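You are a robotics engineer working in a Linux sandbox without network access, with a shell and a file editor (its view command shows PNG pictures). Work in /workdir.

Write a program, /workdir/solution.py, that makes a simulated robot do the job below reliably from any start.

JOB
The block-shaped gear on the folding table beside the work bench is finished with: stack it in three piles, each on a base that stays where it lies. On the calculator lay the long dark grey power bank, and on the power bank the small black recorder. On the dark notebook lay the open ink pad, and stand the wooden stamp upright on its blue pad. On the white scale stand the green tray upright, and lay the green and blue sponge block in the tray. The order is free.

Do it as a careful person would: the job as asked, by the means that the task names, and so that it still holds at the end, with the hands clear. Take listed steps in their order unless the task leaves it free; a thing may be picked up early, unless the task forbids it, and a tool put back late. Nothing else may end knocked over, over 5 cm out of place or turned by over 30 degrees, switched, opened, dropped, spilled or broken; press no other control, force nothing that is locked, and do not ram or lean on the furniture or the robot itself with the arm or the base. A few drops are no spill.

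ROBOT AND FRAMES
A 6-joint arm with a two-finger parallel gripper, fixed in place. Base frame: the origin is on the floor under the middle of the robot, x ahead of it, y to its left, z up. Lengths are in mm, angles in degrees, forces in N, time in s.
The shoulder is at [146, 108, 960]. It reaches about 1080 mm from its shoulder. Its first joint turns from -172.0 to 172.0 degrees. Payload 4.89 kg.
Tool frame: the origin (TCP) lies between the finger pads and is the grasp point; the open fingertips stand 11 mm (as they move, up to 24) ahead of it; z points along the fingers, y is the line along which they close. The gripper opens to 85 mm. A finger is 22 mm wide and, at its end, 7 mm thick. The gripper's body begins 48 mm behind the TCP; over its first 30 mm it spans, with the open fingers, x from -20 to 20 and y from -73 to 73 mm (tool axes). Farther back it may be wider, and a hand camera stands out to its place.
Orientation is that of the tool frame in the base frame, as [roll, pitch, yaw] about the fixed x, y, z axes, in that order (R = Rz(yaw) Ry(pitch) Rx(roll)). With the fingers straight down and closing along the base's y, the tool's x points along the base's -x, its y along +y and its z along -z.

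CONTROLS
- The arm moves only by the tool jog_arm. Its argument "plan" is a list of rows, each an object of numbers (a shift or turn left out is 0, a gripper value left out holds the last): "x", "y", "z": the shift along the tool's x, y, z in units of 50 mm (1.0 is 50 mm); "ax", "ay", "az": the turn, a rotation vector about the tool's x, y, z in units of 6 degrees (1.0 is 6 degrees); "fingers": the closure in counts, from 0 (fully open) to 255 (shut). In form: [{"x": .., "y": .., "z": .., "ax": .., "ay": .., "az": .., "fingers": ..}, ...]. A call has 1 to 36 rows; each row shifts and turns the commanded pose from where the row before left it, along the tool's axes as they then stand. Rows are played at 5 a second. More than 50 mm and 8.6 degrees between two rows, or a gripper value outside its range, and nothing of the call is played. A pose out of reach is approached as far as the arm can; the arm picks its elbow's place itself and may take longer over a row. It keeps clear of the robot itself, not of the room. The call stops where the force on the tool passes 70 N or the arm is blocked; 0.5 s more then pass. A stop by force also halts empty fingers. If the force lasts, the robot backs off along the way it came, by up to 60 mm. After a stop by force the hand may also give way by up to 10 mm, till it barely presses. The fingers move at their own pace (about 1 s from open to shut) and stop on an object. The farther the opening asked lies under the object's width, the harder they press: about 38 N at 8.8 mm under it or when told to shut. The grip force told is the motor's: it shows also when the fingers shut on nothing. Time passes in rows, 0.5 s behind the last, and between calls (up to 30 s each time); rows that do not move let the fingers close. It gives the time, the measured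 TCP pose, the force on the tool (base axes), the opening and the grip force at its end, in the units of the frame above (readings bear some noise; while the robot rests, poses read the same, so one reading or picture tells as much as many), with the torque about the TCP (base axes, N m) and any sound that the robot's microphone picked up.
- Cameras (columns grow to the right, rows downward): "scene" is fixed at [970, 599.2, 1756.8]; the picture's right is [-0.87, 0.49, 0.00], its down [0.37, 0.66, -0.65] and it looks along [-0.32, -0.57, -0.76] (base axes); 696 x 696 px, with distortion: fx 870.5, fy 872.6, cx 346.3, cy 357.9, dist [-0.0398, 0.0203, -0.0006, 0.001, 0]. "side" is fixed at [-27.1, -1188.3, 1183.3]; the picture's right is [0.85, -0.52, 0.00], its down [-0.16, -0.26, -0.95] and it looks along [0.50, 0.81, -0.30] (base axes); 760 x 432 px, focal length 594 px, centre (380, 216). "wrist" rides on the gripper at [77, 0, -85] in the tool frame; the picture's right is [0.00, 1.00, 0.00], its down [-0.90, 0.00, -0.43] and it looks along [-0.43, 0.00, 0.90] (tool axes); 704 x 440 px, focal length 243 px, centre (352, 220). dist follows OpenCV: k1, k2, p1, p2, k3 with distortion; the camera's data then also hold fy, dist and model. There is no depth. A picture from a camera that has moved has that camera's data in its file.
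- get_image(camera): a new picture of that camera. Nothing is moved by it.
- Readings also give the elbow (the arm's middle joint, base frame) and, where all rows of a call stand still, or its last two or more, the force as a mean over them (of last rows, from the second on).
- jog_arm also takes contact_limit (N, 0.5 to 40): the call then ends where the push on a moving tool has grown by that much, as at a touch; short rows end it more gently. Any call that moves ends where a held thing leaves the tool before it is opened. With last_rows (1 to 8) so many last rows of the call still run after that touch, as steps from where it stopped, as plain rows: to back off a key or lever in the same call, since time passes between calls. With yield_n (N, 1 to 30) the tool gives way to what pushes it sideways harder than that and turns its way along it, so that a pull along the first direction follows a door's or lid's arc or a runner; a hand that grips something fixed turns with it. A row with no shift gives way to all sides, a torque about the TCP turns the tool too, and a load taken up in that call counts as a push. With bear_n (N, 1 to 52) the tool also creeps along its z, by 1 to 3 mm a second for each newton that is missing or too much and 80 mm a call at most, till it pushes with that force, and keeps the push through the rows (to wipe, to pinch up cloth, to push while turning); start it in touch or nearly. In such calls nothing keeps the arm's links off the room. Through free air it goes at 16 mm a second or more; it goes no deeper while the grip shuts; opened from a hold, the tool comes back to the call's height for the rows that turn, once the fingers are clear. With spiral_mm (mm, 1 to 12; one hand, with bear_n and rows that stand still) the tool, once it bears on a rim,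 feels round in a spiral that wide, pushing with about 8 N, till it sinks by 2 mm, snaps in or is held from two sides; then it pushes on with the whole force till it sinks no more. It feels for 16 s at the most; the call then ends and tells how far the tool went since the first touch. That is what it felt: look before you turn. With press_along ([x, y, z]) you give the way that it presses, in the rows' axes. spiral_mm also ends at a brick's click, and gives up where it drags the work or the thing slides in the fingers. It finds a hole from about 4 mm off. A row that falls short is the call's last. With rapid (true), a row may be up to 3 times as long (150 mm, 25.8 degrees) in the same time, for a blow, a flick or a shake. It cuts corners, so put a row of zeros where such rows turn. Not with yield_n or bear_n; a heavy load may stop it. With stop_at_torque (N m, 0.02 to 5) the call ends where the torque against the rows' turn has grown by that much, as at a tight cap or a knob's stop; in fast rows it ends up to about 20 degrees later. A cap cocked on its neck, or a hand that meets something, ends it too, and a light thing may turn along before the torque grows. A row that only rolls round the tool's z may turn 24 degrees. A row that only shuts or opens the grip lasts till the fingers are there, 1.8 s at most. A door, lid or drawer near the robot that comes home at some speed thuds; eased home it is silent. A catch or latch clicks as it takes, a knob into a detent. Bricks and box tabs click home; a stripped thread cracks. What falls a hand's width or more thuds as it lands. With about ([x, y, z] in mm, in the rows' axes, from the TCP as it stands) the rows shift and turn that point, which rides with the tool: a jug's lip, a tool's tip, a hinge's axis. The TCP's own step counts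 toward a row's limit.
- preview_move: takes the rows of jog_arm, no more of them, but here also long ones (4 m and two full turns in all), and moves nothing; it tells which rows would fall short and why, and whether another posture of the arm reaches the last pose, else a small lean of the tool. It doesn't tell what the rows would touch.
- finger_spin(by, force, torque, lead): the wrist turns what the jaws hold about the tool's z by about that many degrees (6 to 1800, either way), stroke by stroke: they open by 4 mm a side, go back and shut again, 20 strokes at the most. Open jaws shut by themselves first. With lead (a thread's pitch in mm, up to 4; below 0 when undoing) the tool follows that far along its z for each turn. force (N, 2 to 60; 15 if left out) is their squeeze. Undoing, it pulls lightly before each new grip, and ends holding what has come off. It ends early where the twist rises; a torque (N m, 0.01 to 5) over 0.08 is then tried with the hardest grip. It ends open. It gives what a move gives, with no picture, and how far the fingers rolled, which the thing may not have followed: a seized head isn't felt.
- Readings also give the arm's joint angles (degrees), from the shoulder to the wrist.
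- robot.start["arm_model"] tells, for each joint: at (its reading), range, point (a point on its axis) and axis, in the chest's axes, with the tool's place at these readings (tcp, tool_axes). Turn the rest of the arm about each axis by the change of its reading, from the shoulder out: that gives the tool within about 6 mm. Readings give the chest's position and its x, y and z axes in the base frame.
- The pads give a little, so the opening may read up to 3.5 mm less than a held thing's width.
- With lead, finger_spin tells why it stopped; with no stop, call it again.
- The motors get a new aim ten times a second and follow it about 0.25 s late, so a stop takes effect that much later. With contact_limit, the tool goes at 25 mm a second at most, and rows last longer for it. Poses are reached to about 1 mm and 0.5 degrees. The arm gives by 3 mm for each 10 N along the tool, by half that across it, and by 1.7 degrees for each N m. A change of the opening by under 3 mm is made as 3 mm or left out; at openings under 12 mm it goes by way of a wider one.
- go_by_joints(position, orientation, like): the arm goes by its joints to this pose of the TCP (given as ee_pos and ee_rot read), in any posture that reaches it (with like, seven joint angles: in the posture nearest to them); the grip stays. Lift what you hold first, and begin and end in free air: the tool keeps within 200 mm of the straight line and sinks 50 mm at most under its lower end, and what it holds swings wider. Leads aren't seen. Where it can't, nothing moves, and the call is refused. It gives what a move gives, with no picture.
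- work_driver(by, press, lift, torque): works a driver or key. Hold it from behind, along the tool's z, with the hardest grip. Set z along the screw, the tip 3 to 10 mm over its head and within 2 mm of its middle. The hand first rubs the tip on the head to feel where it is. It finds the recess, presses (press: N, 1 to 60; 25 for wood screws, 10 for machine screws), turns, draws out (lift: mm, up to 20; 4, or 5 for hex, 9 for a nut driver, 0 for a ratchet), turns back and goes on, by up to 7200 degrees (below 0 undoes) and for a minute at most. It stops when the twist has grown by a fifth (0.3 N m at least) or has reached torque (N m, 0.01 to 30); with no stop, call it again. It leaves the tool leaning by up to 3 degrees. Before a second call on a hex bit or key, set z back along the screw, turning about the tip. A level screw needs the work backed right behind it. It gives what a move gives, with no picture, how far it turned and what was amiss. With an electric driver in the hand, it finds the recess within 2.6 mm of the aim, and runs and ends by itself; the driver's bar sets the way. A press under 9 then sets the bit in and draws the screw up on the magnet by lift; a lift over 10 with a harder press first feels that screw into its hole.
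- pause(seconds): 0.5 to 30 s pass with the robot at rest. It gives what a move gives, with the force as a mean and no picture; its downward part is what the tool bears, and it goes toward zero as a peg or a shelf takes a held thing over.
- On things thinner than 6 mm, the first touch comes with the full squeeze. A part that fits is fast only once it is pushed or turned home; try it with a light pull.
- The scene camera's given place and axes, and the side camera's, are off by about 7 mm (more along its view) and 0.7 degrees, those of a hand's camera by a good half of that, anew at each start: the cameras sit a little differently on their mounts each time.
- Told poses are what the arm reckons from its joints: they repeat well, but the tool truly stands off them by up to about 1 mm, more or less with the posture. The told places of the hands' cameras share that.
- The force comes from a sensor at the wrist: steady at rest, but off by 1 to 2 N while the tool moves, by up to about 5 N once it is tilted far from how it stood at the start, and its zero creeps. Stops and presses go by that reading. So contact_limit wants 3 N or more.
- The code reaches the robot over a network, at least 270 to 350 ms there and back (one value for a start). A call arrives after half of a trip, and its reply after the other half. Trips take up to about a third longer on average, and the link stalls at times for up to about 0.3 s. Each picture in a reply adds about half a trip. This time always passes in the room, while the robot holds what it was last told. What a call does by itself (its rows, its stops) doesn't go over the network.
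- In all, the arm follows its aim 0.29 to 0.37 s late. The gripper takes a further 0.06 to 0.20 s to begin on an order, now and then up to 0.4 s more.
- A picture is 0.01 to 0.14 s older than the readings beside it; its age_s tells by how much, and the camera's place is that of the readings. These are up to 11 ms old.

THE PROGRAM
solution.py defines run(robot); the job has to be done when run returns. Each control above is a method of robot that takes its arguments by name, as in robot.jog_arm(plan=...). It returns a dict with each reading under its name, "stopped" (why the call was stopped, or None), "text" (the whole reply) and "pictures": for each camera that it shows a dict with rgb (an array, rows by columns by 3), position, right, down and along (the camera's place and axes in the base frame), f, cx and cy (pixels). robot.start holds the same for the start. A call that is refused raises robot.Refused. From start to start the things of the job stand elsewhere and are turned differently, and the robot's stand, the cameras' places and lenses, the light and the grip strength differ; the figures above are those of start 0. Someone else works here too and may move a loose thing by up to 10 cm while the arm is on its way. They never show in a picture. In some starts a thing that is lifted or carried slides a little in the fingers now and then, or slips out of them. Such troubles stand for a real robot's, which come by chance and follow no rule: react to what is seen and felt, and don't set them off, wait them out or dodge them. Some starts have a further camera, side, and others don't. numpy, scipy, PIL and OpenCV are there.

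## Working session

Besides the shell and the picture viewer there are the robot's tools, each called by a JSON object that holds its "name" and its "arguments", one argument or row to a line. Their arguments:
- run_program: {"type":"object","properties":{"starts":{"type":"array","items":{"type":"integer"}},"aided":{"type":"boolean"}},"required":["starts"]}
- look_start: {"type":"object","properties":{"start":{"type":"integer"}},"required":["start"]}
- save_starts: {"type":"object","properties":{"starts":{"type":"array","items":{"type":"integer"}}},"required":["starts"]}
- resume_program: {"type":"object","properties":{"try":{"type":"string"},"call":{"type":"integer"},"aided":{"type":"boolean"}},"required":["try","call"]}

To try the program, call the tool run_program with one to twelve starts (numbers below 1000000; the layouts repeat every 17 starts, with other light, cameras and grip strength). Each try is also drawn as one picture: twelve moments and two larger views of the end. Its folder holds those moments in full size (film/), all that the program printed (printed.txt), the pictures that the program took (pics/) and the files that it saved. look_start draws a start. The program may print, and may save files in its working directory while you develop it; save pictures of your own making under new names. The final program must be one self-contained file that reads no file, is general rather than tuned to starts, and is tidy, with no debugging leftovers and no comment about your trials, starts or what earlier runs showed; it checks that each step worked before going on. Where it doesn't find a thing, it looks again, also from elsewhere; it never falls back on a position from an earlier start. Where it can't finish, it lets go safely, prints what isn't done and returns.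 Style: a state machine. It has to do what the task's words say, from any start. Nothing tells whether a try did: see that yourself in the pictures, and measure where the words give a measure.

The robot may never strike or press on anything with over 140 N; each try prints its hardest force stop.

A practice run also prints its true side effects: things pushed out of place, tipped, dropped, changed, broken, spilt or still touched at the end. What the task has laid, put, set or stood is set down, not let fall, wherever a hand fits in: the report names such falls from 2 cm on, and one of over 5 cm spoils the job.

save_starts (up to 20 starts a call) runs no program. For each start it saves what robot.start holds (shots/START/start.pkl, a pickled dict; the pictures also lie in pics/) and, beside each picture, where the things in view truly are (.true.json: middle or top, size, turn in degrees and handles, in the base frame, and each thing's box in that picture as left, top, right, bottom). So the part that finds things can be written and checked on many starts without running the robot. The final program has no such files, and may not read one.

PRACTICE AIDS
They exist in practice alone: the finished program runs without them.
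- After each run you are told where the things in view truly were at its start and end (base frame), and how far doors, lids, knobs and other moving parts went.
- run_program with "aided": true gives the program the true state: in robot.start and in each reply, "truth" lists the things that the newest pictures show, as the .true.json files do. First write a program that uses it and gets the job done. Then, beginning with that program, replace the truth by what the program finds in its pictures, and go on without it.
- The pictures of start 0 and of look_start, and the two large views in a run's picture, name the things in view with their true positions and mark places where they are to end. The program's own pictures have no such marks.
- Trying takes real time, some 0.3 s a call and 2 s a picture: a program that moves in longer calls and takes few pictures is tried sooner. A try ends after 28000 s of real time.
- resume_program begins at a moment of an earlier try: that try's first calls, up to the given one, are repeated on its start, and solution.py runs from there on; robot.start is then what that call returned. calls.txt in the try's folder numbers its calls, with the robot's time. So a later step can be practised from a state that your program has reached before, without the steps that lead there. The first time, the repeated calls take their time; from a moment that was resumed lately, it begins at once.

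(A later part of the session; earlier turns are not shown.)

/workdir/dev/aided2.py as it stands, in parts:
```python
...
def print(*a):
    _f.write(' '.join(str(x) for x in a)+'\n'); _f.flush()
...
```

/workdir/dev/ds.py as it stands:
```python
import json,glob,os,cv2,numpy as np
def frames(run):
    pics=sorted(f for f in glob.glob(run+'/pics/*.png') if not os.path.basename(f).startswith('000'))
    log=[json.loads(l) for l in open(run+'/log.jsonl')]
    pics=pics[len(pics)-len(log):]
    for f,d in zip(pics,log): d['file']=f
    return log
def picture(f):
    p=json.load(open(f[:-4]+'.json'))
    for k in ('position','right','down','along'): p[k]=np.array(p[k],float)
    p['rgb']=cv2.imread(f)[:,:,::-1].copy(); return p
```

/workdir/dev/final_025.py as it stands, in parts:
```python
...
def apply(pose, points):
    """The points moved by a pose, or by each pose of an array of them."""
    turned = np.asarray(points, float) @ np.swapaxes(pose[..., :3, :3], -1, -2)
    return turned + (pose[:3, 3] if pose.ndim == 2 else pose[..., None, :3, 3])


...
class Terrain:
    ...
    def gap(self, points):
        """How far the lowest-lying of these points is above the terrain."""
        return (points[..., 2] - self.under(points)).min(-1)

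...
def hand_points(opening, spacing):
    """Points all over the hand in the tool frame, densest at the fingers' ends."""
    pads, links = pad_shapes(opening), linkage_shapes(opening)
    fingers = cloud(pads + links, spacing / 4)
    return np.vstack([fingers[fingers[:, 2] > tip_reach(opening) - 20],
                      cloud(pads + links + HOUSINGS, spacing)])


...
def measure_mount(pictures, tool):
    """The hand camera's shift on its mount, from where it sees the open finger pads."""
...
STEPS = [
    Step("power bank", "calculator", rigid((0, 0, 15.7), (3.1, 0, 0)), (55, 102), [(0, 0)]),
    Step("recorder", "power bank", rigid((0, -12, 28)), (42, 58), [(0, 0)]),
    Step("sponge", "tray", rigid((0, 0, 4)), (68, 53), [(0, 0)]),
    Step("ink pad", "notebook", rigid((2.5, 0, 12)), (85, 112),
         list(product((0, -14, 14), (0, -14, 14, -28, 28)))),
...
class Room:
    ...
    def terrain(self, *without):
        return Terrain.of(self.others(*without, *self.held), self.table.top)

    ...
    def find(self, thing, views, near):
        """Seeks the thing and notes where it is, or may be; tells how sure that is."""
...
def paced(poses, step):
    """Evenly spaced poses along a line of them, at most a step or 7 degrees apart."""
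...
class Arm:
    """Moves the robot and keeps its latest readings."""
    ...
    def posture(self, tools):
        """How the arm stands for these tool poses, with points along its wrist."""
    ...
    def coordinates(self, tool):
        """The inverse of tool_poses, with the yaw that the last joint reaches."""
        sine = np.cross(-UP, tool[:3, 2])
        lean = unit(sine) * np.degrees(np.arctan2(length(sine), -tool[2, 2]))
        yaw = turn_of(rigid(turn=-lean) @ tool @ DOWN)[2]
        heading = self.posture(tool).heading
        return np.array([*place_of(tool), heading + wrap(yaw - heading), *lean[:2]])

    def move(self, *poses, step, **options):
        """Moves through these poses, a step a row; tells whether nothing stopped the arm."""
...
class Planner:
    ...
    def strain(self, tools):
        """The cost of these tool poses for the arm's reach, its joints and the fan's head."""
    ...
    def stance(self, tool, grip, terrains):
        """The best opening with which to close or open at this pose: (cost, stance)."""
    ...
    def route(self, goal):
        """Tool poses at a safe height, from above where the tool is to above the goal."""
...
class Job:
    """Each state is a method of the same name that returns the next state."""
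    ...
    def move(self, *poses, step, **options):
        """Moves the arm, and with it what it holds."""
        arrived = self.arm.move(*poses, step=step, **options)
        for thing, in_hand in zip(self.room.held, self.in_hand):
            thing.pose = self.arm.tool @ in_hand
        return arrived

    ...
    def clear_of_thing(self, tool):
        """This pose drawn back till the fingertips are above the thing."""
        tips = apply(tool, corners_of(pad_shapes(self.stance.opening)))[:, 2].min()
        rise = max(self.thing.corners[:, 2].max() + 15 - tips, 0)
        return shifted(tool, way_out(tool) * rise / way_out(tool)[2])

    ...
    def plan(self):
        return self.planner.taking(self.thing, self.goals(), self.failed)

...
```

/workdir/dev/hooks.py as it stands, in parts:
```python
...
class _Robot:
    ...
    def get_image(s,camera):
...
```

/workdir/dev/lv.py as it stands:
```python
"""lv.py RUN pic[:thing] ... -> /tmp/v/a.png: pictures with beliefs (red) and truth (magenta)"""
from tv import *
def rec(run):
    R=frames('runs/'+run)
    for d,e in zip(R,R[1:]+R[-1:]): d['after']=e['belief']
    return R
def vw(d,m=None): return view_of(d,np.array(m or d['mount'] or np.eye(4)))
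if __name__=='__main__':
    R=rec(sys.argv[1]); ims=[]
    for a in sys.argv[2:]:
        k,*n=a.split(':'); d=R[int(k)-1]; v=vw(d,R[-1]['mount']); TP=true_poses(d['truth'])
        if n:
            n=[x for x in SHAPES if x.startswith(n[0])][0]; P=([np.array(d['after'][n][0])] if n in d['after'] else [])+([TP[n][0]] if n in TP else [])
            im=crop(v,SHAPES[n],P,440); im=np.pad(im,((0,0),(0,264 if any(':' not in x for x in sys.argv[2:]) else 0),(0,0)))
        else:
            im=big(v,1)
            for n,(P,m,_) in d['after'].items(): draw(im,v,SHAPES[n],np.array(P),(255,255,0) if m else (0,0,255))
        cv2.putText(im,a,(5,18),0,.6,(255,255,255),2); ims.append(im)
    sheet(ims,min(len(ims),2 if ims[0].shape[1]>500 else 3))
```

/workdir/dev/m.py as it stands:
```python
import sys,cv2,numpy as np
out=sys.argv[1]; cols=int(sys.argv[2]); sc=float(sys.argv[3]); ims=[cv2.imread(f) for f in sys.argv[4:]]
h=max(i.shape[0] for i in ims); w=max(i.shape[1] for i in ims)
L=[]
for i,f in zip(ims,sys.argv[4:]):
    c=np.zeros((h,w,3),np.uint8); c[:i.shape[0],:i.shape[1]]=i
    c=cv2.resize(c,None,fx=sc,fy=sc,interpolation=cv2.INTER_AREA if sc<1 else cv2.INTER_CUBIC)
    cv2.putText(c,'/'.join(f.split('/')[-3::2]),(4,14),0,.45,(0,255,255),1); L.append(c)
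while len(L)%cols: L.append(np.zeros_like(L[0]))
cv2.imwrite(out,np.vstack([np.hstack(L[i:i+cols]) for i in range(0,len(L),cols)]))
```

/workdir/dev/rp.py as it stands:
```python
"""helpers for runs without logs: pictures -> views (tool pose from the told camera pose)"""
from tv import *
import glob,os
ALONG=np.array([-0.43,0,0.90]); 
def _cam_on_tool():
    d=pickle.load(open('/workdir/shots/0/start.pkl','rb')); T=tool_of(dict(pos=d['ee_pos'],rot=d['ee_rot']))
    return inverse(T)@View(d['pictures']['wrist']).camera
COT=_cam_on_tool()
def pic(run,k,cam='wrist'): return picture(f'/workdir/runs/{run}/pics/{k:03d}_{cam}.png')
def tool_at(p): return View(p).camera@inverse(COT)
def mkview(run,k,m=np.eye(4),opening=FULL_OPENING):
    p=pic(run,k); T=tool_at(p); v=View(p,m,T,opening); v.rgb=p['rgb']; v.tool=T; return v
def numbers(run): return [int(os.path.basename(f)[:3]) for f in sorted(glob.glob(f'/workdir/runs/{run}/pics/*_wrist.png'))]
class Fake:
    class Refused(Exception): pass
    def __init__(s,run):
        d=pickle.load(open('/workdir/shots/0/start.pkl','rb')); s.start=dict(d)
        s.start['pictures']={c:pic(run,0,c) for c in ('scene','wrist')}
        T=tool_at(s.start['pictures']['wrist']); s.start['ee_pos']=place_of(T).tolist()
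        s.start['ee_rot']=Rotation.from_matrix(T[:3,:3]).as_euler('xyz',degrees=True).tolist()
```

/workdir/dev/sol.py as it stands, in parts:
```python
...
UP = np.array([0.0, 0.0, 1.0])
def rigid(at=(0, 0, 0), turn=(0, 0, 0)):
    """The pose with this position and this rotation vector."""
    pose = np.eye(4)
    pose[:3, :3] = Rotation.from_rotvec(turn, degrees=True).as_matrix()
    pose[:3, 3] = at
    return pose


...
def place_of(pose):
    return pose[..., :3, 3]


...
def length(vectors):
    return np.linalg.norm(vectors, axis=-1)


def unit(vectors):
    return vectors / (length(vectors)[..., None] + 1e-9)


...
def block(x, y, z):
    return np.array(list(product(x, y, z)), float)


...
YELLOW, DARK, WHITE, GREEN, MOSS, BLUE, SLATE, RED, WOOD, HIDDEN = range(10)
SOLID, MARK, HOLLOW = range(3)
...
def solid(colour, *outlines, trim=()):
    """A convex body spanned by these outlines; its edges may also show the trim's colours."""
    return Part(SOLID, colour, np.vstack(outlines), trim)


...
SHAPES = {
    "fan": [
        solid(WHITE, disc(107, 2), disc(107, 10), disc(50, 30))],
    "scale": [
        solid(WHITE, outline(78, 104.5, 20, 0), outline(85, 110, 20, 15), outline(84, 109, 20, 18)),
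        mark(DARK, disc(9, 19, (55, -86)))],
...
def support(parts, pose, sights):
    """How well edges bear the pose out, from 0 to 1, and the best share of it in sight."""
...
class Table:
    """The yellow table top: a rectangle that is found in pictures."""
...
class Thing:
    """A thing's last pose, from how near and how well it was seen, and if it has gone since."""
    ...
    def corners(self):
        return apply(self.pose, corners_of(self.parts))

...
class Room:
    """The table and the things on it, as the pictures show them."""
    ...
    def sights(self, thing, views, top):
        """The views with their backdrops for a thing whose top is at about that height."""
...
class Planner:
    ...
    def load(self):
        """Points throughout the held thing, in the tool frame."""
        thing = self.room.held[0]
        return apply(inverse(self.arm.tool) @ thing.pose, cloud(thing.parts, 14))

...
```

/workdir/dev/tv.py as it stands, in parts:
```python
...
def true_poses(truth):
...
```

View /tmp/v/a.png

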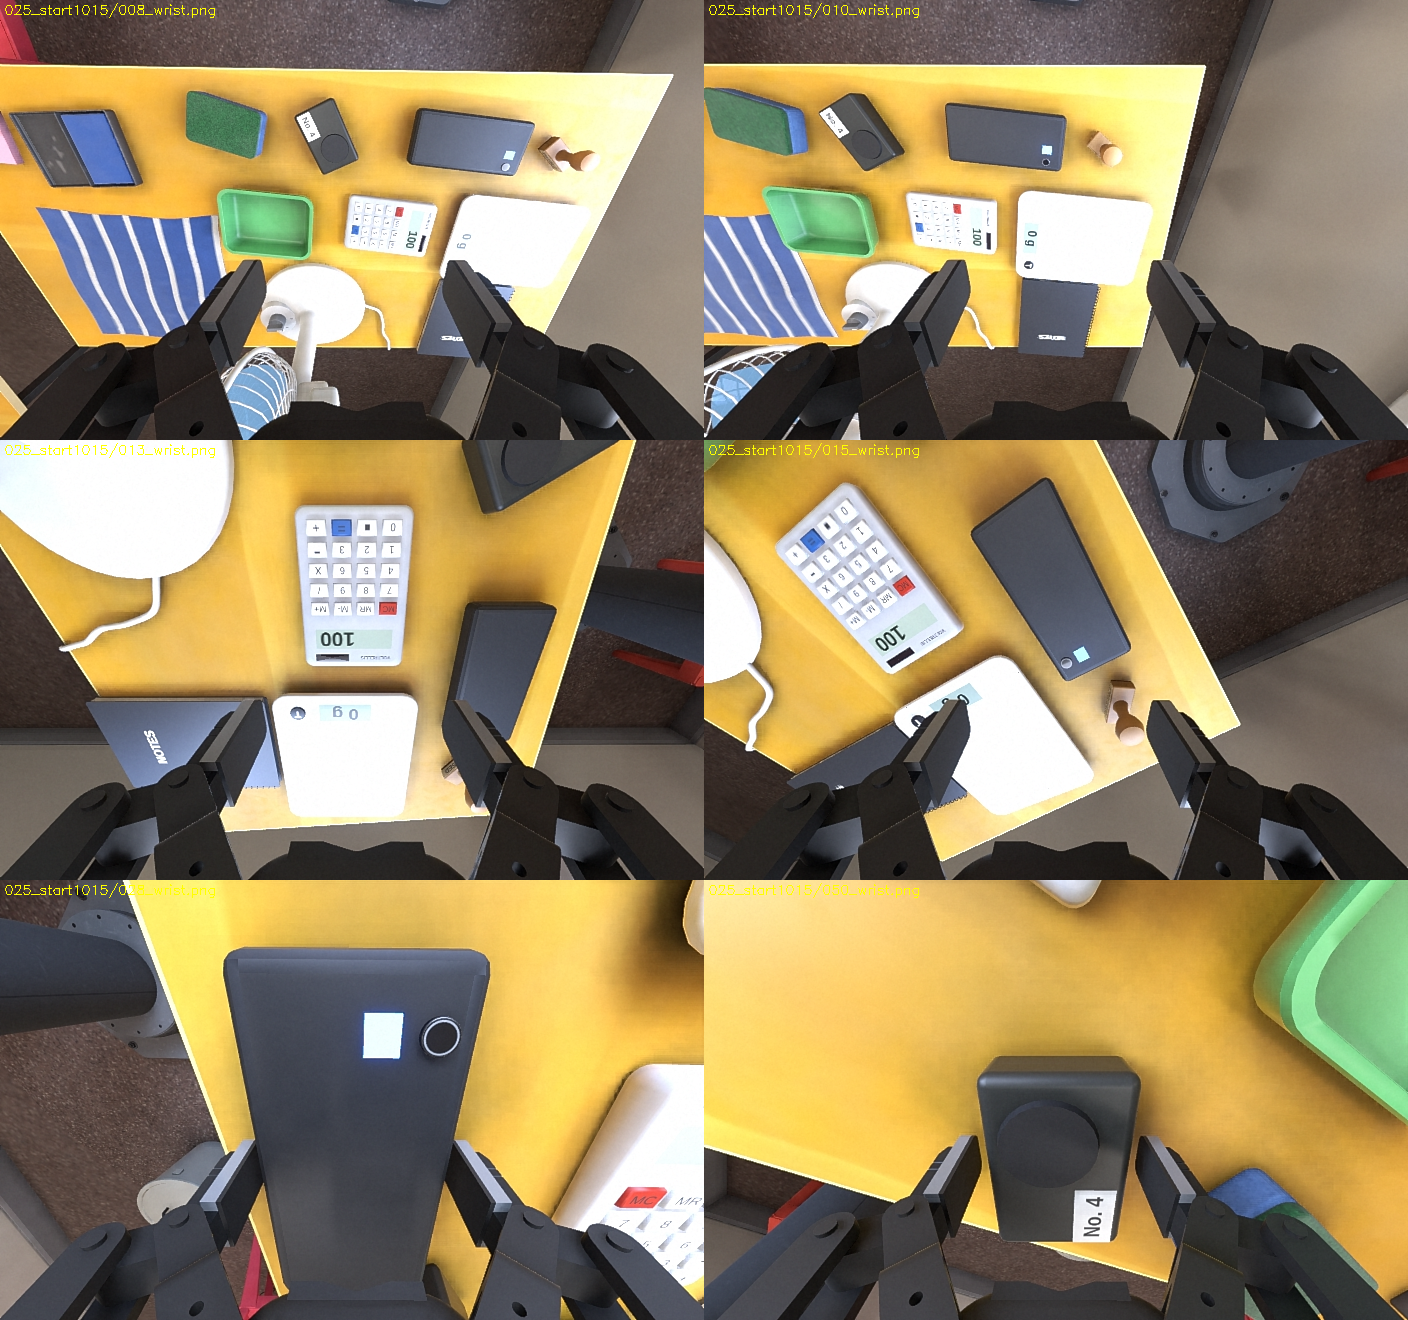

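```bash
cd /workdir/dev; cat hooks.py; ls -d ../runs/0{16,17,18,2}*  | tr '\n' ' '; cat > t_flip.py <<'E'
"""how often beliefs are turned by half a turn, and how well marks tell"""
from tv import *
from lv import rec,vw
import collections
N=('power bank','scale','calculator'); wrong=collections.Counter(); tot=collections.Counter(); D=collections.defaultdict(list)
for run in sys.argv[1:]:
    R=rec(run); m=R[-1]['mount']
    for i,d in enumerate(R):
        TP=true_poses(d['truth']); v=None
        room=Room.__new__(Room); room.held=[]; room.things={n:Thing(n) for n in SHAPES}
        room.table=Table.__new__(Table); room.table.top=700; room.table.pose=rigid((770,-250,700),(0,0,6)); room.table.parts=[solid(YELLOW,block((-300,300),(-560,560),[0]))]
        for n,(P,ms,_) in d['after'].items(): room.things[n].pose=np.array(P); room.things[n].missing=ms
        for n in N:
            t=room.things[n]
            if t.pose is None or t.missing or n not in TP: continue
            P=t.pose; bad=P[:3,1]@TP[n][0][:3,1]<0; tot[n]+=1; wrong[n]+=bad
            if bad: print(run,i+1,n,'believed turned'); P=P@rigid(turn=180*UP)
            if length(place_of(P)[:2]-place_of(TP[n][0])[:2])>5: continue
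            v=v or vw(d,m); s=v.eye-t.middle
            if length(s)>420 or unit(s)[2]<0.72: continue
            S=room.sights(t,[v],t.corners[:,2].max()); marks=[p for p in t.parts if p.kind==MARK]
            try: a,b=(support(marks,Q,S)[0] for Q in (P,P@rigid(turn=180*UP)))
            except Exception as e: continue
            D[n].append((a,b))
            if b>a+0.1: print(run,i+1,n,round(a,2),round(b,2))
print(wrong,tot)
for n in N:
    A=np.array(D[n]); print(n,len(A),'right',np.round(np.percentile(A[:,0],[5,25,50,75,95]),2),'turned',np.round(np.percentile(A[:,1],[50,75,95,99,100]),2),'diff>0.25',np.mean(A[:,0]-A[:,1]>.25).round(2))
E
cd ..; python dev/t_flip.py $(ls runs | grep -E '^02[14]_') 2>&1 | tail -40
```

```text
# ---------------------------------------------------------------- practice logging
import time as _time, json as _json, pickle as _pickle, traceback as _tb
_f=open('out.txt','w'); _T={}; _J=[]; _N=[0,0]; _log=open('log.jsonl','w')
_NAMES={'calculator':'calculator','notebook':'notebook','power bank':'power bank','recorder':'small recorder','ink pad':'ink pad','stamp':'rubber stamp','tray':'green parts tray','sponge':'sponge','scale':'kitchen scale pan_top'}
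def _p(*a): _f.write(' '.join(str(x) for x in a)+'\n'); _f.flush()
def _r(v,n=1): return np.round(np.asarray(v,float),n).tolist()
def _err(th):
    t=_T.get(_NAMES.get(th.name))
    if th.pose is None: return 'nopose'
    s=f'at {_r(th.pose[:3,3],0)} tilt {tilt_of(th.pose):.0f}'
    if t is None: return s
    c=corners_of(th.parts); c=apply(th.pose,(c.min(0)+c.max(0))/2)
    if th.name=='scale': return s+f" err {_r(apply(th.pose,(0,18,18))-t['top'])}"
    if th.name=='notebook': c=apply(th.pose,(0,0,6))
    y=np.degrees(np.arctan2(th.pose[1,0],th.pose[0,0]))-t.get('yaw',np.nan)
    return s+f" err {_r(c-t['centre'])} yaw {(y+90)%180-90:.1f} truetilt {t.get('tilt')}"
class _Robot:
    def __init__(s,r): s.r=r; s.start=r.start; s.Refused=r.Refused; s.last=r.start
    def jog_arm(s,plan,**k):
        r=s.last=s.r.jog_arm(plan=plan,**k); _N[0]+=1
        _p(f"    #{_N[0]} jog {len(plan)}",k or '',plan[0].get('fingers',''),r['ee_pos'],r['ee_rot'],'F',r['ft_force'],'w',r['width'],r['grasp_force'],'t',r['t'],r['stopped'] or '',r.get('sound','')); return r
    def get_image(s,camera):
        r=s.r.get_image(camera=camera); _N[0]+=1; _N[1]+=1
        for t in r.get('truth',[]):
            k=t['name']+('_top' if 'top' in t else '')
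            if k in _T and 'centre' in t and k in _NAMES.values() and length(np.subtract(t['centre'],_T[k]['centre']))>4 and k not in [_NAMES[h.name] for h in _J[0].room.held]: _p('    CHANGE',k,_T[k]['centre'],'->',t['centre'],t.get('tilt'))
            _T[k]=t
        _p(f"    #{_N[0]} picture {_N[1]}")
        j=_J[0]
        for h in j.room.held: _p('      held',h.name,_err(h))
        _log.write(_json.dumps(dict(tag='x',cam=camera,truth=r.get('truth',[]),pos=s.last['ee_pos'],rot=s.last['ee_rot'],width=s.last['width'],t=s.last['t'],call=_N[0],held=[h.name for h in j.room.held],mount=None if j.mount is None else j.mount.tolist(),table=[j.room.table.pose.tolist(),j.room.table.half.tolist()],belief={n:[t.pose.tolist(),bool(t.missing),min(t.seen_from,9999)] for n,t in j.room.things.items() if t.pose is not None}))+'\n'); _log.flush()
        return r
def _wrap(cls,name,after,before=None):
    old=getattr(cls,name)
    def new(*a,**k):
        if before: before(*a,**k)
        r=old(*a,**k); after(r,*a,**k); return r
    setattr(cls,name,new)
_S={}
_wrap(Room,'judge',lambda r,s,th,*a:_S.setdefault(th.name,[]).append(f'{r.support:.2f}/{r.share:.2f}'))
def _upd(r,s,view,focus=None):
    for n,v in _S.items():
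        t=s.things[n]
        if len(v)>1 or t is focus: _p('      ','*' if t is focus else ' ',n,v[0],max(v[1:] or ['']),'MISSING' if t.missing else '',_err(t),f'from {t.seen_from:.0f}')
_wrap(Room,'update',_upd,lambda *a,**k:_S.clear())
_wrap(Room,'find',lambda r,s,th,views,near:_p('       find',th.name,near,len(views),f'{r:.2f}','MISSING' if th.missing else '',_err(th)))
_wrap(Planner,'taking',lambda r,s,th,*a:_p('       taking',th.name,r and (_r(r[0].pose[:3,3]),_r(s.arm.coordinates(r[1].tool)),r[1].opening)))
for _s in State:
    if _s is not State.FINISHED: _wrap(Job,_s.name.lower(),lambda *a:0,lambda j,_s=_s:_p(_s.name,j.thing and j.thing.name,j.step and j.step.base,f'cpu {_time.process_time():.0f}') if _s is not State.CHOOSE else 0)
_wrap(Job,'__init__',lambda r,j,*a:_J.append(j))
_run=run
def run(robot):
    try: _run(_Robot(robot))
    except Exception: _p(_tb.format_exc()); raise
    j=_J[0]; _p('END',dict(j.attempts),dict(j.searches),_N,f'cpu {_time.process_time():.0f}'); print('END',dict(j.attempts),dict(j.searches),_N)
    for st in STEPS:
        a,b=j.room.things_of(st)
        if a.pose is not None and b.pose is not None: o=inverse(b.pose@st.seat)@a.pose; _p('  ',st.thing,j.room.is_done(st),f'slack {slack(st,o):.1f} tilt {tilt_of(o):.1f} dz {o[2,3]:.1f}',_err(a))
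../runs/016_start38 ../runs/017_start38 ../runs/018_start41 ../runs/018_start42 ../runs/018_start43 ../runs/018_start44 ../runs/018_start45 ../runs/018_start46 ../runs/018_start47 ../runs/018_start48 ../runs/018_start49 ../runs/018_start50 ../runs/018_start51 ../runs/018_start52 ../runs/020_start1000 ../runs/020_start1009 ../runs/021_start53 ../runs/021_start54 ../runs/021_start55 ../runs/021_start56 ../runs/021_start57 ../runs/021_start58 ../runs/022_start54 ../runs/023_start55 ../runs/024_start59 ../runs/024_start60 ../runs/024_start61 ../runs/024_start62 ../runs/024_start63 ../runs/024_start64 ../runs/025_start1012 ../runs/025_start1013 ../runs/025_start1014 ../runs/025_start1015 ../runs/025_start1016 ../runs/025_start1017 ../runs/025_start1018 ../runs/025_start1019 ../runs/025_start1020 ../runs/025_start1021 ../runs/025_start1022 ../runs/025_start1023 021_start56 7 power bank believed turned
Counter({'power bank': np.int64(1), 'scale': np.int64(0), 'calculator': np.int64(0)}) Counter({'scale': 852, 'calculator': 852, 'power bank': 824})
power bank 336 right [0.   0.11 0.33 0.45 0.56] turned [0.02 0.03 0.04 0.04 0.09] diff>0.25 0.68
scale 350 right [0.   0.15 0.47 0.61 0.71] turned [0.   0.02 0.03 0.04 0.13] diff>0.25 0.69
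calculator 369 right [0.   0.   0.   0.22 0.73] turned [0.   0.03 0.18 0.21 0.3 ] diff>0.25 0.23
```

```bash
cd /workdir; python - <<'E'
import json,glob
for f in sorted(glob.glob('runs/025_start1019/pics/*wrist.json'))[8:]:
    d=json.load(open(f)); print(f[-14:-11], [round(x) for x in d['position']], [round(x,2) for x in d['along']], end=' | ')
E
```

```text
026 [740, -29, 856] [0.0, -0.38, -0.92] | 034 [781, -78, 965] [-0.37, -0.22, -0.9] | 036 [615, -149, 951] [-0.11, -0.42, -0.9] | 040 [573, -125, 844] [0.17, -0.39, -0.9] | 045 [573, -125, 812] [0.17, -0.39, -0.9] | 050 [740, -18, 874] [0.0, -0.39, -0.92] | 058 [781, -67, 994] [-0.37, -0.22, -0.9] | 062 [530, -356, 823] [0.65, 0.04, -0.76] | 067 [532, -354, 795] [0.64, 0.05, -0.76] | 072 [652, -302, 844] [0.65, 0.0, -0.76] | 081 [742, -314, 960] [-0.09, -0.16, -0.98] | 084 [882, 126, 932] [0.34, -0.36, -0.87] | 086 [659, -490, 944] [-0.21, -0.37, -0.9] | 090 [702, -482, 828] [-0.2, -0.38, -0.9] | 094 [701, -482, 806] [-0.19, -0.39, -0.9] | 100 [768, 74, 850] [0.21, 0.38, -0.9] | 102 [917, 21, 840] [0.0, 0.42, -0.91] | 109 [881, 66, 948] [0.33, 0.36, -0.87] | 111 [589, 187, 968] [0.0, 0.43, -0.9] | 115 [572, 160, 889] [0.09, 0.42, -0.9] | 119 [570, 158, 846] [0.1, 0.42, -0.9] | 124 [770, 46, 892] [0.18, 0.39, -0.9] | 126 [879, 31, 891] [0.21, 0.36, -0.91] | 134 [840, 85, 987] [0.42, 0.26, -0.87] | 138 [675, -391, 861] [0.43, 0.16, -0.89] | 142 [672, -383, 821] [0.43, 0.15, -0.89] | 152 [602, -280, 953] [0.42, 0.11, -0.9] | 155 [728, -300, 986] [-0.0, -0.19, -0.98] | 157 [741, -238, 958] [-0.11, -0.41, -0.9] | 159 [660, -336, 976] [0.47, 0.11, -0.87] | 162 [632, -230, 913] [0.65, -0.22, -0.73] | 165 [647, -369, 861] [0.44, 0.13, -0.89] | 170 [647, -362, 821] [0.44, 0.14, -0.89] | 174 [579, -11, 866] [0.43, 0.16, -0.89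] | 176 [675, 56, 865] [0.43, 0.15, -0.89] | 184 [708, 126, 971] [0.42, 0.11, -0.9] | 186 [740, -148, 965] [0.0, 0.43, -0.9] | 190 [741, -138, 994] [0.0, 0.43, -0.9] | 192 [692, -18, 990] [0.45, -0.51, -0.73] | 195 [694, -245, 838] [0.44, 0.72, -0.54] | 200 [695, -245, 797] [0.43, 0.73, -0.53] | 204 [674, -29, 872] [0.37, -0.47, -0.8] | 206 [741, 32, 826] [-0.01, -0.8, -0.6] | 213 [780, -69, 995] [-0.37, -0.22, -0.9] | 215 [741, 184, 971] [0.11, -0.42, -0.9] | 217 [882, 126, 949] [0.34, -0.35, -0.87] | 219 [781, -80, 964] [-0.37, -0.22, -0.9] | 221 [742, 183, 971] [0.11, -0.41, -0.9] | 224 [882, 125, 948] [0.33, -0.35, -0.87] | 
```

View /workdir/runs/025_start1019/film.png

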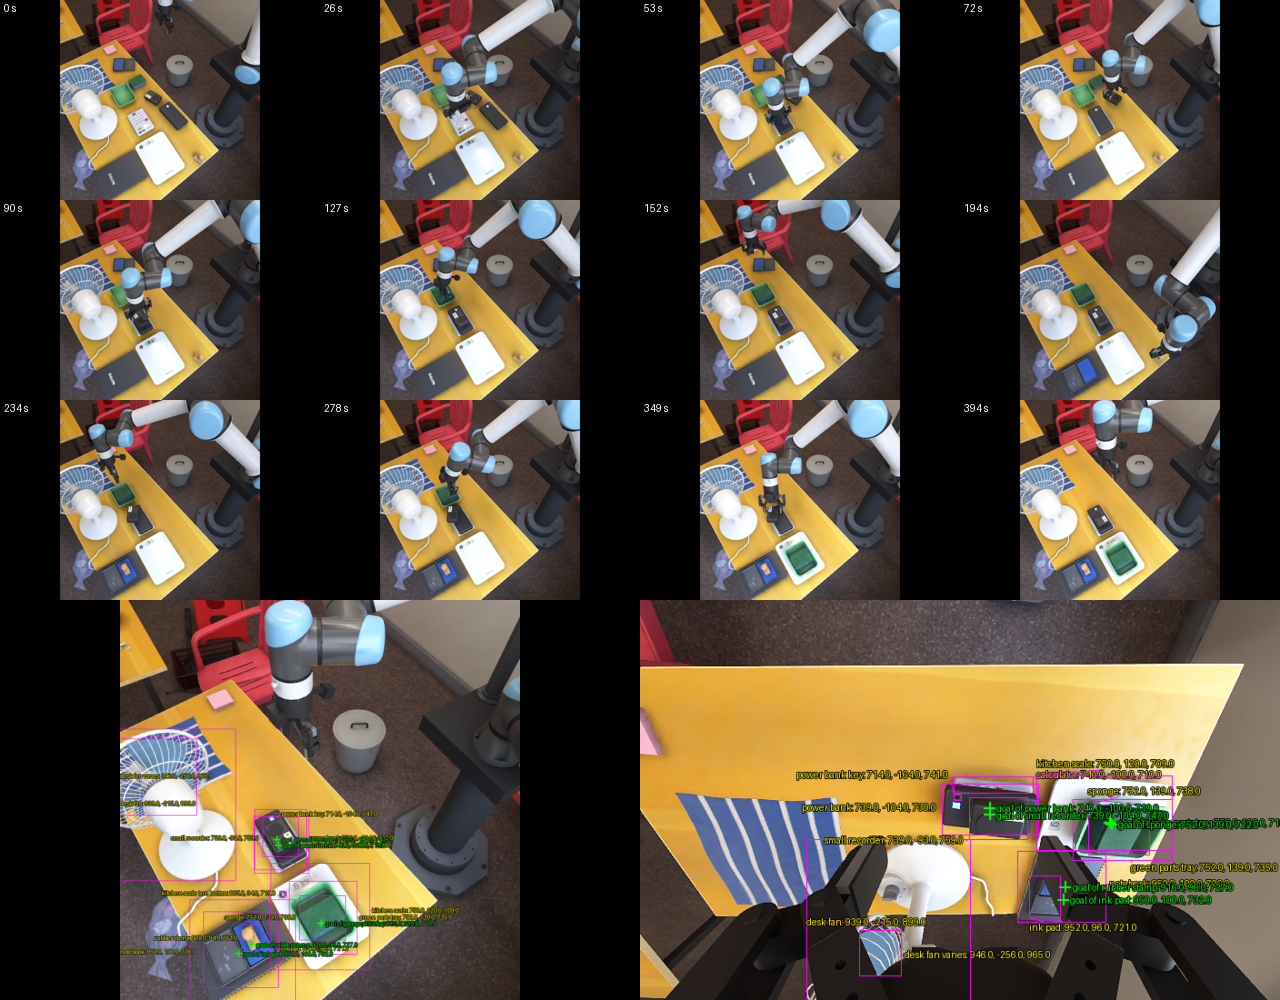

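```bash
cd /workdir; R=runs/025_start1019/pics; python dev/m.py /tmp/v/a.png 3 0.75 $R/111_wrist.png $R/124_wrist.png $R/126_wrist.png $R/134_wrist.png $R/138_wrist.png $R/152_wrist.png $R/157_wrist.png $R/186_wrist.png $R/190_wrist.png; ls runs/025_start1019/film; sed -n 95,130p runs/025_start1019/calls.txt | tr '\n' ';'
```

```text
00_0s.png
01_26s.png
02_53s.png
03_72s.png
04_90s.png
05_127s.png
06_152s.png
07_194s.png
08_234s.png
09_278s.png
10_349s.png
11_394s.png
95 203.8 s get_image;96 207.6 s jog_arm;97 209.9 s jog_arm;98 213.1 s jog_arm;99 213.5 s get_image;100 216.0 s jog_arm;101 216.3 s get_image;102 220.0 s jog_arm;103 221.9 s jog_arm;104 224.0 s jog_arm;105 225.4 s jog_arm;106 227.1 s jog_arm;107 228.9 s jog_arm;108 229.3 s get_image;109 233.7 s jog_arm;110 236.1 s jog_arm;111 236.5 s get_image;112 238.9 s jog_arm;113 240.2 s jog_arm;114 243.7 s jog_arm;115 243.9 s get_image;116 245.9 s jog_arm;117 247.9 s jog_arm;118 249.8 s jog_arm;119 251.6 s jog_arm;120 253.1 s jog_arm;121 254.7 s jog_arm;122 256.3 s jog_arm;123 258.3 s jog_arm;124 258.7 s get_image;125 263.7 s jog_arm;126 264.0 s get_image;127 266.8 s jog_arm;128 267.1 s get_image;129 272.4 s jog_arm;130 272.7 s get_image;
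```

View /tmp/v/a.png

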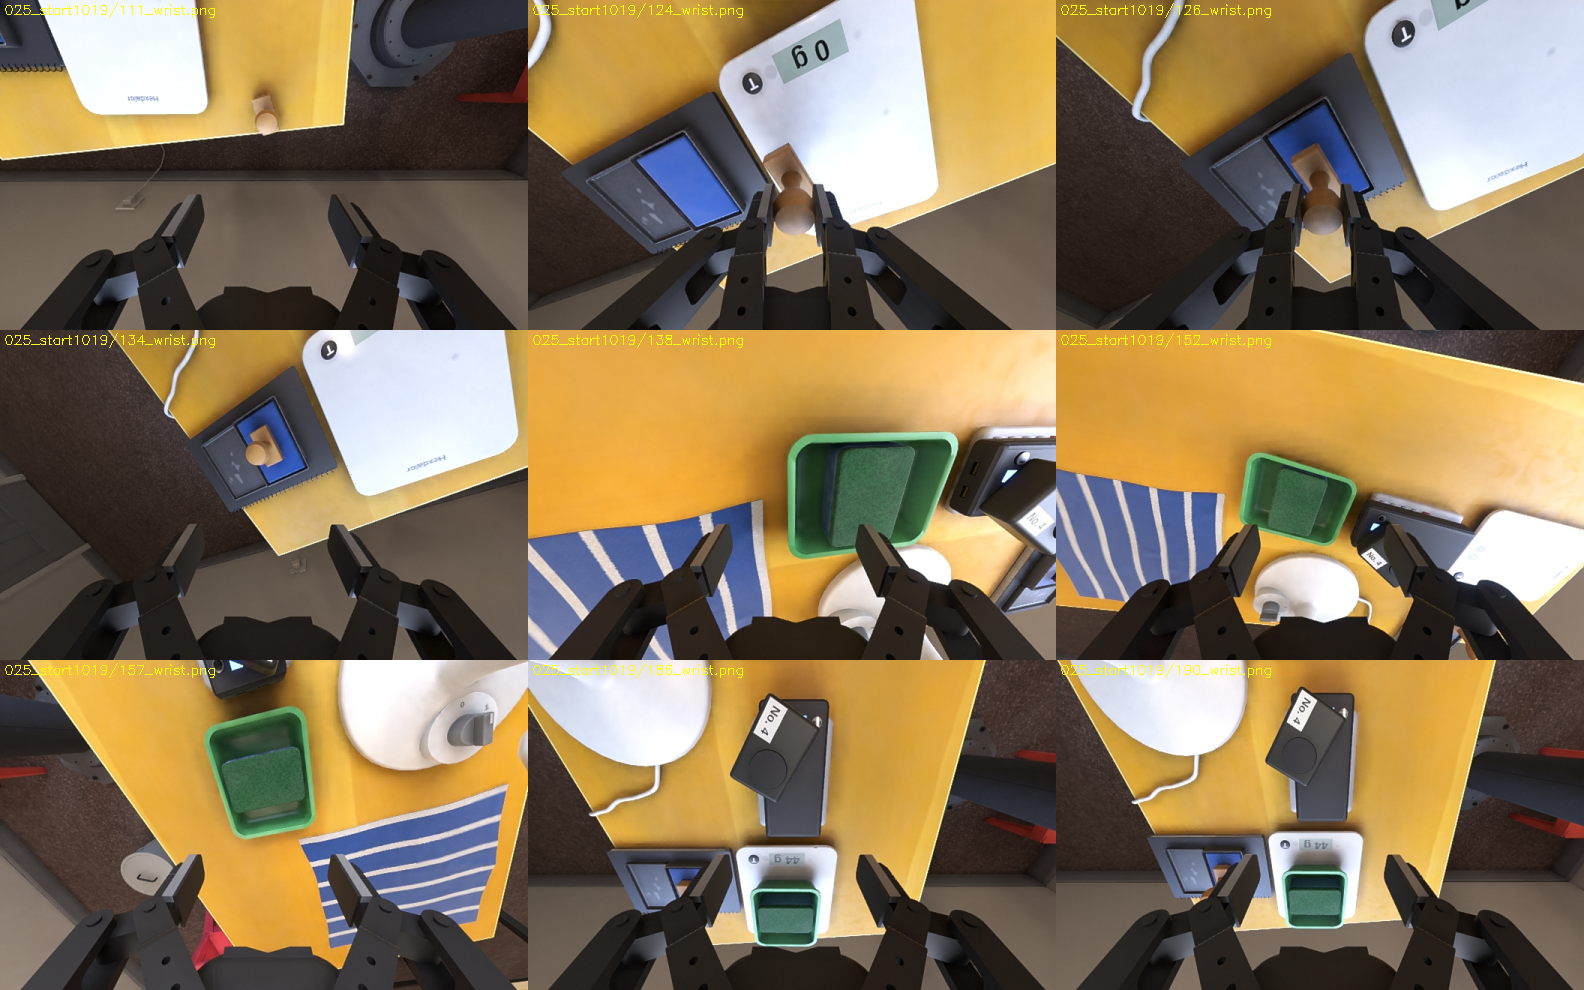

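```bash
cd /workdir; cat > solution.py <<'E'
def run(robot):
    s=robot.start
    print(s['t'], s['ee_pos'], s['ee_rot'], s['ft_force'], s['width'], s.get('stopped'), s.get('sound'))
    r=robot.get_image(camera='scene')
    for t in r.get('truth',[]):
        if t['name'] in ('small recorder','power bank'): print(t)
E
python dev/m.py /tmp/v/a.png 2 1 runs/025_start1019/film/07_194s.png runs/025_start1019/film/08_234s.png
```

```text
(no output)
```

{"name": "resume_program", "arguments": {
  "try": "025_start1019",
  "call": 108,
  "aided": true
}}

```text
start 1019: the program ran to its end; ended at 230 s after 1 calls; force stops 0; side effects: none; picture: runs/026_start1019/film.png
truly, at the start (base frame, mm): power bank middle [566.0, -34.0, 714.0], turned -173.0 degrees; calculator middle [740.0, -100.0, 710.0], turned 0.0 degrees; small recorder middle [603.0, -194.0, 715.0], turned 24.0 degrees; ink pad middle [634.0, -533.0, 708.0], turned 63.0 degrees; notebook middle [950.0, 100.0, 706.0], turned -90.0 degrees; rubber stamp middle [587.0, 233.0, 734.0], turned 106.0 degrees; ink pad top [666.0, -550.0, 714.0], turned 63.0 degrees; green parts tray middle [750.0, -300.0, 717.0], turned -90.0 degrees; kitchen scale pan top [750.0, 138.0, 718.0], turned 0.0 degrees; sponge middle [629.0, -347.0, 716.0]; pass tray top [750.0, -300.0, 704.0], turned -90.0 degrees; power bank key middle [549.0, -96.0, 728.0], slid to -0.0 (shut 0.0, open 2.0)
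truly, at the end (base frame, mm): power bank middle [740.0, -101.0, 730.0], turned 180.0 degrees; calculator middle [740.0, -100.0, 710.0], turned 0.0 degrees; small recorder middle [740.0, -89.0, 760.0], turned 0.0 degrees; ink pad middle [952.0, 96.0, 721.0], turned -90.0 degrees; notebook middle [950.0, 100.0, 706.0], turned -90.0 degrees; rubber stamp middle [918.0, 94.0, 761.0], turned 90.0 degrees; ink pad top [916.0, 96.0, 727.0], turned -90.0 degrees; green parts tray middle [749.0, -300.0, 717.0], turned -90.0 degrees; kitchen scale pan top [750.0, 138.0, 718.0], turned 0.0 degrees; sponge middle [749.0, -301.0, 720.0]; pass tray top [749.0, -300.0, 704.0], turned -90.0 degrees; kitchen scale tare button middle [805.0, 34.0, 719.0], slid to -0.0 (shut 0.0, open 2.0); kitchen scale middle [750.0, 120.0, 709.0], turned 0.0 degrees; desk fan middle [939.0, -215.0, 899.0], turned 10.0 degrees; power bank key middle [715.0, -160.0, 741.0], slid to -0.0 (shut 0.0, open 2.0); desk fan vanes middle [946.0, -256.0, 965.0], turned to -0.0 degrees (shut 0.0, open 180.0)
truly, parts that move: power bank key slides from 0 (shut) to 2 (open) mm: -0 at the start, -0 to -0 on the way, -0 at the end; desk fan vanes turns from 0 (shut) to 180 (open) degrees: -0 at the start, -0 to -0 on the way, -0 at the end; kitchen scale tare button slides from 0 (shut) to 2 (open) mm: -0 at the start, -0 to -0 on the way, -0 at the end
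229.3 [897.3, 140.3, 905.5] [-165.1, 0.1, -120.0] [0.2, 0.8, 0.2] 84.9 None None
{'name': 'power bank', 'centre': [740.0, -101.0, 730.0], 'size': [78.0, 165.0, 28.0], 'yaw': 180.0, 'tilt': 3, 'foot_top_z': [712.0, 748.0]}
{'name': 'small recorder', 'centre': [740.0, -89.0, 760.0], 'size': [60.0, 90.0, 30.0], 'yaw': 0.0, 'tilt': 3, 'foot_top_z': [742.0, 777.0]}
```

{"name": "resume_program", "arguments": {
  "try": "025_start1019",
  "call": 109,
  "aided": true
}}

```text
start 1019: the program ran to its end; ended at 234 s after 1 calls; force stops 0; side effects: none; picture: runs/027_start1019/film.png
truly, at the start (base frame, mm): power bank middle [566.0, -34.0, 714.0], turned -173.0 degrees; calculator middle [740.0, -100.0, 710.0], turned 0.0 degrees; small recorder middle [603.0, -194.0, 715.0], turned 24.0 degrees; ink pad middle [634.0, -533.0, 708.0], turned 63.0 degrees; notebook middle [950.0, 100.0, 706.0], turned -90.0 degrees; rubber stamp middle [587.0, 233.0, 734.0], turned 106.0 degrees; ink pad top [666.0, -550.0, 714.0], turned 63.0 degrees; green parts tray middle [750.0, -300.0, 717.0], turned -90.0 degrees; kitchen scale pan top [750.0, 138.0, 718.0], turned 0.0 degrees; sponge middle [629.0, -347.0, 716.0]; pass tray top [750.0, -300.0, 704.0], turned -90.0 degrees; power bank key middle [549.0, -96.0, 728.0], slid to -0.0 (shut 0.0, open 2.0)
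truly, at the end (base frame, mm): power bank middle [739.0, -104.0, 730.0], turned 180.0 degrees; calculator middle [740.0, -100.0, 710.0], turned 0.0 degrees; small recorder middle [760.0, -134.0, 757.0], turned -32.0 degrees; ink pad middle [952.0, 96.0, 721.0], turned -90.0 degrees; notebook middle [950.0, 100.0, 706.0], turned -90.0 degrees; rubber stamp middle [918.0, 94.0, 761.0], turned 90.0 degrees; ink pad top [916.0, 96.0, 727.0], turned -90.0 degrees; green parts tray middle [749.0, -300.0, 717.0], turned -90.0 degrees; kitchen scale pan top [750.0, 138.0, 718.0], turned 0.0 degrees; sponge middle [749.0, -301.0, 720.0]; pass tray top [749.0, -300.0, 704.0], turned -90.0 degrees; power bank key middle [714.0, -164.0, 741.0], slid to -0.0 (shut 0.0, open 2.0); desk fan speed dial middle [951.0, -284.0, 747.0], turned to 0.0 degrees (shut 0.0, open 120.0); folding table middle [799.0, -251.0, 350.0], turned -84.0 degrees; desk fan middle [939.0, -215.0, 899.0], turned 10.0 degrees; dish cloth middle [921.0, -541.0, 701.0], its own corners [[755.0, -394.0, 701.0], [774.0, -696.0, 702.0], [1077.0, -683.0, 701.0], [1058.0, -381.0, 703.0]], 100% lying open
truly, parts that move: power bank key slides from 0 (shut) to 2 (open) mm: -0 at the start, -0 to -0 on the way, -0 at the end; kitchen scale tare button slides from 0 (shut) to 2 (open) mm: -0 at the start, -0 to -0 on the way, -0 at the end; desk fan vanes turns from 0 (shut) to 180 (open) degrees: -0 at the start, -0 to -0 on the way, -0 at the end; desk fan speed dial turns from 0 (shut) to 120 (open) degrees: 0 at the start, 0 to 0 on the way, 0 at the end
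233.7 [750.8, -375.8, 814.1] [170.0, -0.2, -179.9] [0.0, -0.1, 0.5] 84.9 None None
{'name': 'power bank', 'centre': [739.0, -104.0, 730.0], 'size': [78.0, 165.0, 28.0], 'yaw': 180.0, 'tilt': 3, 'foot_top_z': [711.0, 748.0]}
{'name': 'small recorder', 'centre': [760.0, -134.0, 757.0], 'size': [60.0, 90.0, 30.0], 'yaw': -32.0, 'tilt': 3, 'foot_top_z': [739.0, 775.0]}
```

View /tmp/v/a.png

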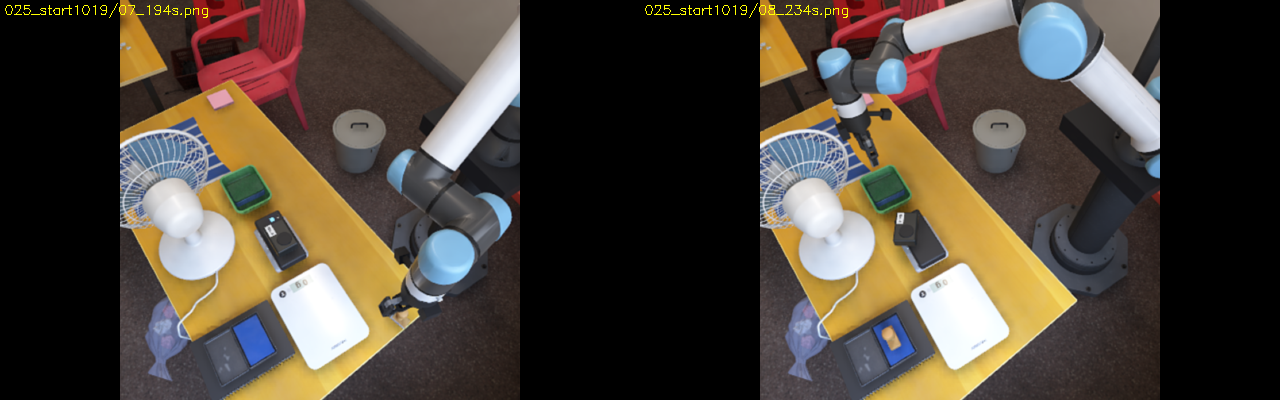

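```bash
cd /workdir; cp dev/final_025.py solution.py; cd dev; cat > /tmp/t3.py <<'E'
import sys; sys.path.insert(0,'/workdir/dev')
from rp import *
run='025_start1019'
j=Job(Fake(run)); R=j.room
ks=numbers(run)[1:5]; P=[pic(run,k) for k in ks]; m=measure_mount(P,tool_at(P[0])); V=[mkview(run,k,m) for k in ks]
R.table=Table(V,700)
for t in R.things.values(): print(t.name, round(R.find(t,V,False),2), np.round(place_of(t.pose)))
T=R.things
st={s.thing:s for s in STEPS}
def put(n,yaw): T[n].pose=T[st[n].base].pose@st[n].seat@rigid(turn=yaw*UP)
put('power bank',180); put('recorder',180); put('sponge',90); put('ink pad',0); put('stamp',0)
j.arm.reading=dict(ee_pos=[897.3, 140.3, 905.5],ee_rot=[-165.1, 0.1, -120.0],width=84.9)
j.thing,j.step=T['tray'],st['tray']
j.hold,j.stance=j.plan(); above=j.clear_of_thing(j.stance.tool); print(np.round(j.arm.coordinates(above)))
path=j.planner.route(above); ter=R.terrain()
for p in paced(np.array([j.arm.tool,*path]),45):
    pts=apply(p,hand_points(85,6)); ps=j.arm.posture(p)
    print(np.round(j.arm.coordinates(p)), 'gap',round(ter.gap(pts)), 'reach',round(ps.reach),'roll',round(ps.roll),'bend',round(ps.bend,2),'strain',round(j.planner.strain(p)))
E
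python /tmp/t3.py
```

```text
fan 0.66 [ 947. -219.  698.]
scale 0.57 [752. 120. 700.]
calculator 0.66 [ 742. -100.  700.]
tray 0.74 [ 752. -301.  700.]
ink pad 0.76 [ 636. -534.  700.]
notebook 0.63 [953.  95. 700.]
power bank 0.79 [568. -35. 700.]
recorder 0.7 [ 605. -195.  700.]
sponge 0.73 [ 631. -348.  700.]
stamp 0.43 [589. 232. 700.]
[ 752. -376.  777.   -0.   10.   -0.]
[897. 140. 906.  60.  -7. -13.] gap 170 reach 710 roll 58 bend 0.14 strain 8
[879. 103. 898.  55.  -6. -12.] gap 158 reach 688 roll 56 bend 0.1 strain 7
[861.  66. 888.  51.  -5. -11.] gap 149 reach 665 roll 55 bend 0.07 strain 6
[836.  32. 878.  46.  -3. -10.] gap 141 reach 640 roll 53 bend 0.04 strain 6
[807.   3. 869.  42.  -2.  -9.] gap 133 reach 612 roll 52 bend 0.01 strain 5
[778. -26. 860.  38.  -1.  -8.] gap 126 reach 585 roll 51 bend 0.02 strain 4
[752. -59. 851.  34.   0.  -7.] gap 69 reach 564 roll 50 bend 0.04 strain 4
[732. -95. 843.  30.   1.  -6.] gap 55 reach 552 roll 50 bend 0.06 strain 3
[ 715. -133.  834.   26.    3.   -6.] gap 83 reach 545 roll 50 bend 0.08 strain 3
[ 708. -174.  825.   22.    4.   -5.] gap 83 reach 552 roll 50 bend 0.1 strain 3
[ 708. -216.  817.   18.    5.   -4.] gap 68 reach 570 roll 49 bend 0.11 strain 4
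[ 708. -258.  811.   13.    6.   -3.] gap 61 reach 591 roll 49 bend 0.12 strain 4
[ 715. -299.  813.    9.    7.   -2.] gap 61 reach 622 roll 47 bend 0.12 strain 4
[ 733. -338.  814.    5.    9.   -1.] gap 74 reach 663 roll 44 bend 0.13 strain 5
[ 752. -376.  814.   -0.   10.   -0.] gap 76 reach 705 roll 41 bend 0.13 strain 5
```

```bash
cd /workdir/dev; cat >> /tmp/t3.py <<'E'
open('/tmp/route_hook.py','w').write('''
_PATH=np.array(%r)
def run(robot):
    arm=Arm(robot); arm.move(*_PATH,step=45)
    print(arm.reading['t'],arm.reading['ee_pos'],arm.reading['stopped'])
    for t in robot.get_image(camera='scene').get('truth',[]):
        if t['name'] in ('small recorder','power bank'): print(t)
''' % np.array(path).tolist())
E
python /tmp/t3.py >/dev/null; cat final_025.py /tmp/route_hook.py > ../solution.py
```

```text
(no output)
```

{"name": "resume_program", "arguments": {
  "try": "025_start1019",
  "call": 108,
  "aided": true
}}

```text
start 1019: the program ran to its end; ended at 234 s after 2 calls; force stops 0; side effects: none; picture: runs/028_start1019/film.png
truly, at the start (base frame, mm): power bank middle [566.0, -34.0, 714.0], turned -173.0 degrees; calculator middle [740.0, -100.0, 710.0], turned 0.0 degrees; small recorder middle [603.0, -194.0, 715.0], turned 24.0 degrees; ink pad middle [634.0, -533.0, 708.0], turned 63.0 degrees; notebook middle [950.0, 100.0, 706.0], turned -90.0 degrees; rubber stamp middle [587.0, 233.0, 734.0], turned 106.0 degrees; ink pad top [666.0, -550.0, 714.0], turned 63.0 degrees; green parts tray middle [750.0, -300.0, 717.0], turned -90.0 degrees; kitchen scale pan top [750.0, 138.0, 718.0], turned 0.0 degrees; sponge middle [629.0, -347.0, 716.0]; pass tray top [750.0, -300.0, 704.0], turned -90.0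 degrees; power bank key middle [549.0, -96.0, 728.0], slid to -0.0 (shut 0.0, open 2.0)
truly, at the end (base frame, mm): power bank middle [739.0, -105.0, 730.0], turned 180.0 degrees; calculator middle [740.0, -100.0, 710.0], turned 0.0 degrees; small recorder middle [760.0, -134.0, 757.0], turned -31.0 degrees; ink pad middle [952.0, 96.0, 721.0], turned -90.0 degrees; notebook middle [950.0, 100.0, 706.0], turned -90.0 degrees; rubber stamp middle [918.0, 94.0, 761.0], turned 90.0 degrees; ink pad top [916.0, 96.0, 727.0], turned -90.0 degrees; green parts tray middle [749.0, -300.0, 717.0], turned -90.0 degrees; kitchen scale pan top [750.0, 138.0, 718.0], turned 0.0 degrees; sponge middle [749.0, -301.0, 720.0]; pass tray top [749.0, -300.0, 704.0], turned -90.0 degrees; power bank key middle [714.0, -165.0, 741.0], slid to -0.0 (shut 0.0, open 2.0); desk fan speed dial middle [951.0, -284.0, 747.0], turned to 0.0 degrees (shut 0.0, open 120.0); folding table middle [799.0, -251.0, 350.0], turned -84.0 degrees; desk fan middle [939.0, -215.0, 899.0], turned 10.0 degrees; dish cloth middle [921.0, -541.0, 701.0], its own corners [[755.0, -394.0, 701.0], [774.0, -696.0, 702.0], [1077.0, -683.0, 701.0], [1058.0, -381.0, 703.0]], 100% lying open
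truly, parts that move: power bank key slides from 0 (shut) to 2 (open) mm: -0 at the start, -0 to -0 on the way, -0 at the end; kitchen scale tare button slides from 0 (shut) to 2 (open) mm: -0 at the start, -0 to -0 on the way, -0 at the end; desk fan vanes turns from 0 (shut) to 180 (open) degrees: -0 at the start, -0 to -0 on the way, -0 at the end; desk fan speed dial turns from 0 (shut) to 120 (open) degrees: 0 at the start, 0 to 0 on the way, 0 at the end
233.2 [751.7, -375.5, 813.6] None
{'name': 'power bank', 'centre': [739.0, -105.0, 730.0], 'size': [78.0, 165.0, 28.0], 'yaw': 180.0, 'tilt': 3, 'foot_top_z': [711.0, 748.0]}
{'name': 'small recorder', 'centre': [760.0, -134.0, 757.0], 'size': [60.0, 90.0, 30.0], 'yaw': -31.0, 'tilt': 3, 'foot_top_z': [739.0, 775.0]}
```

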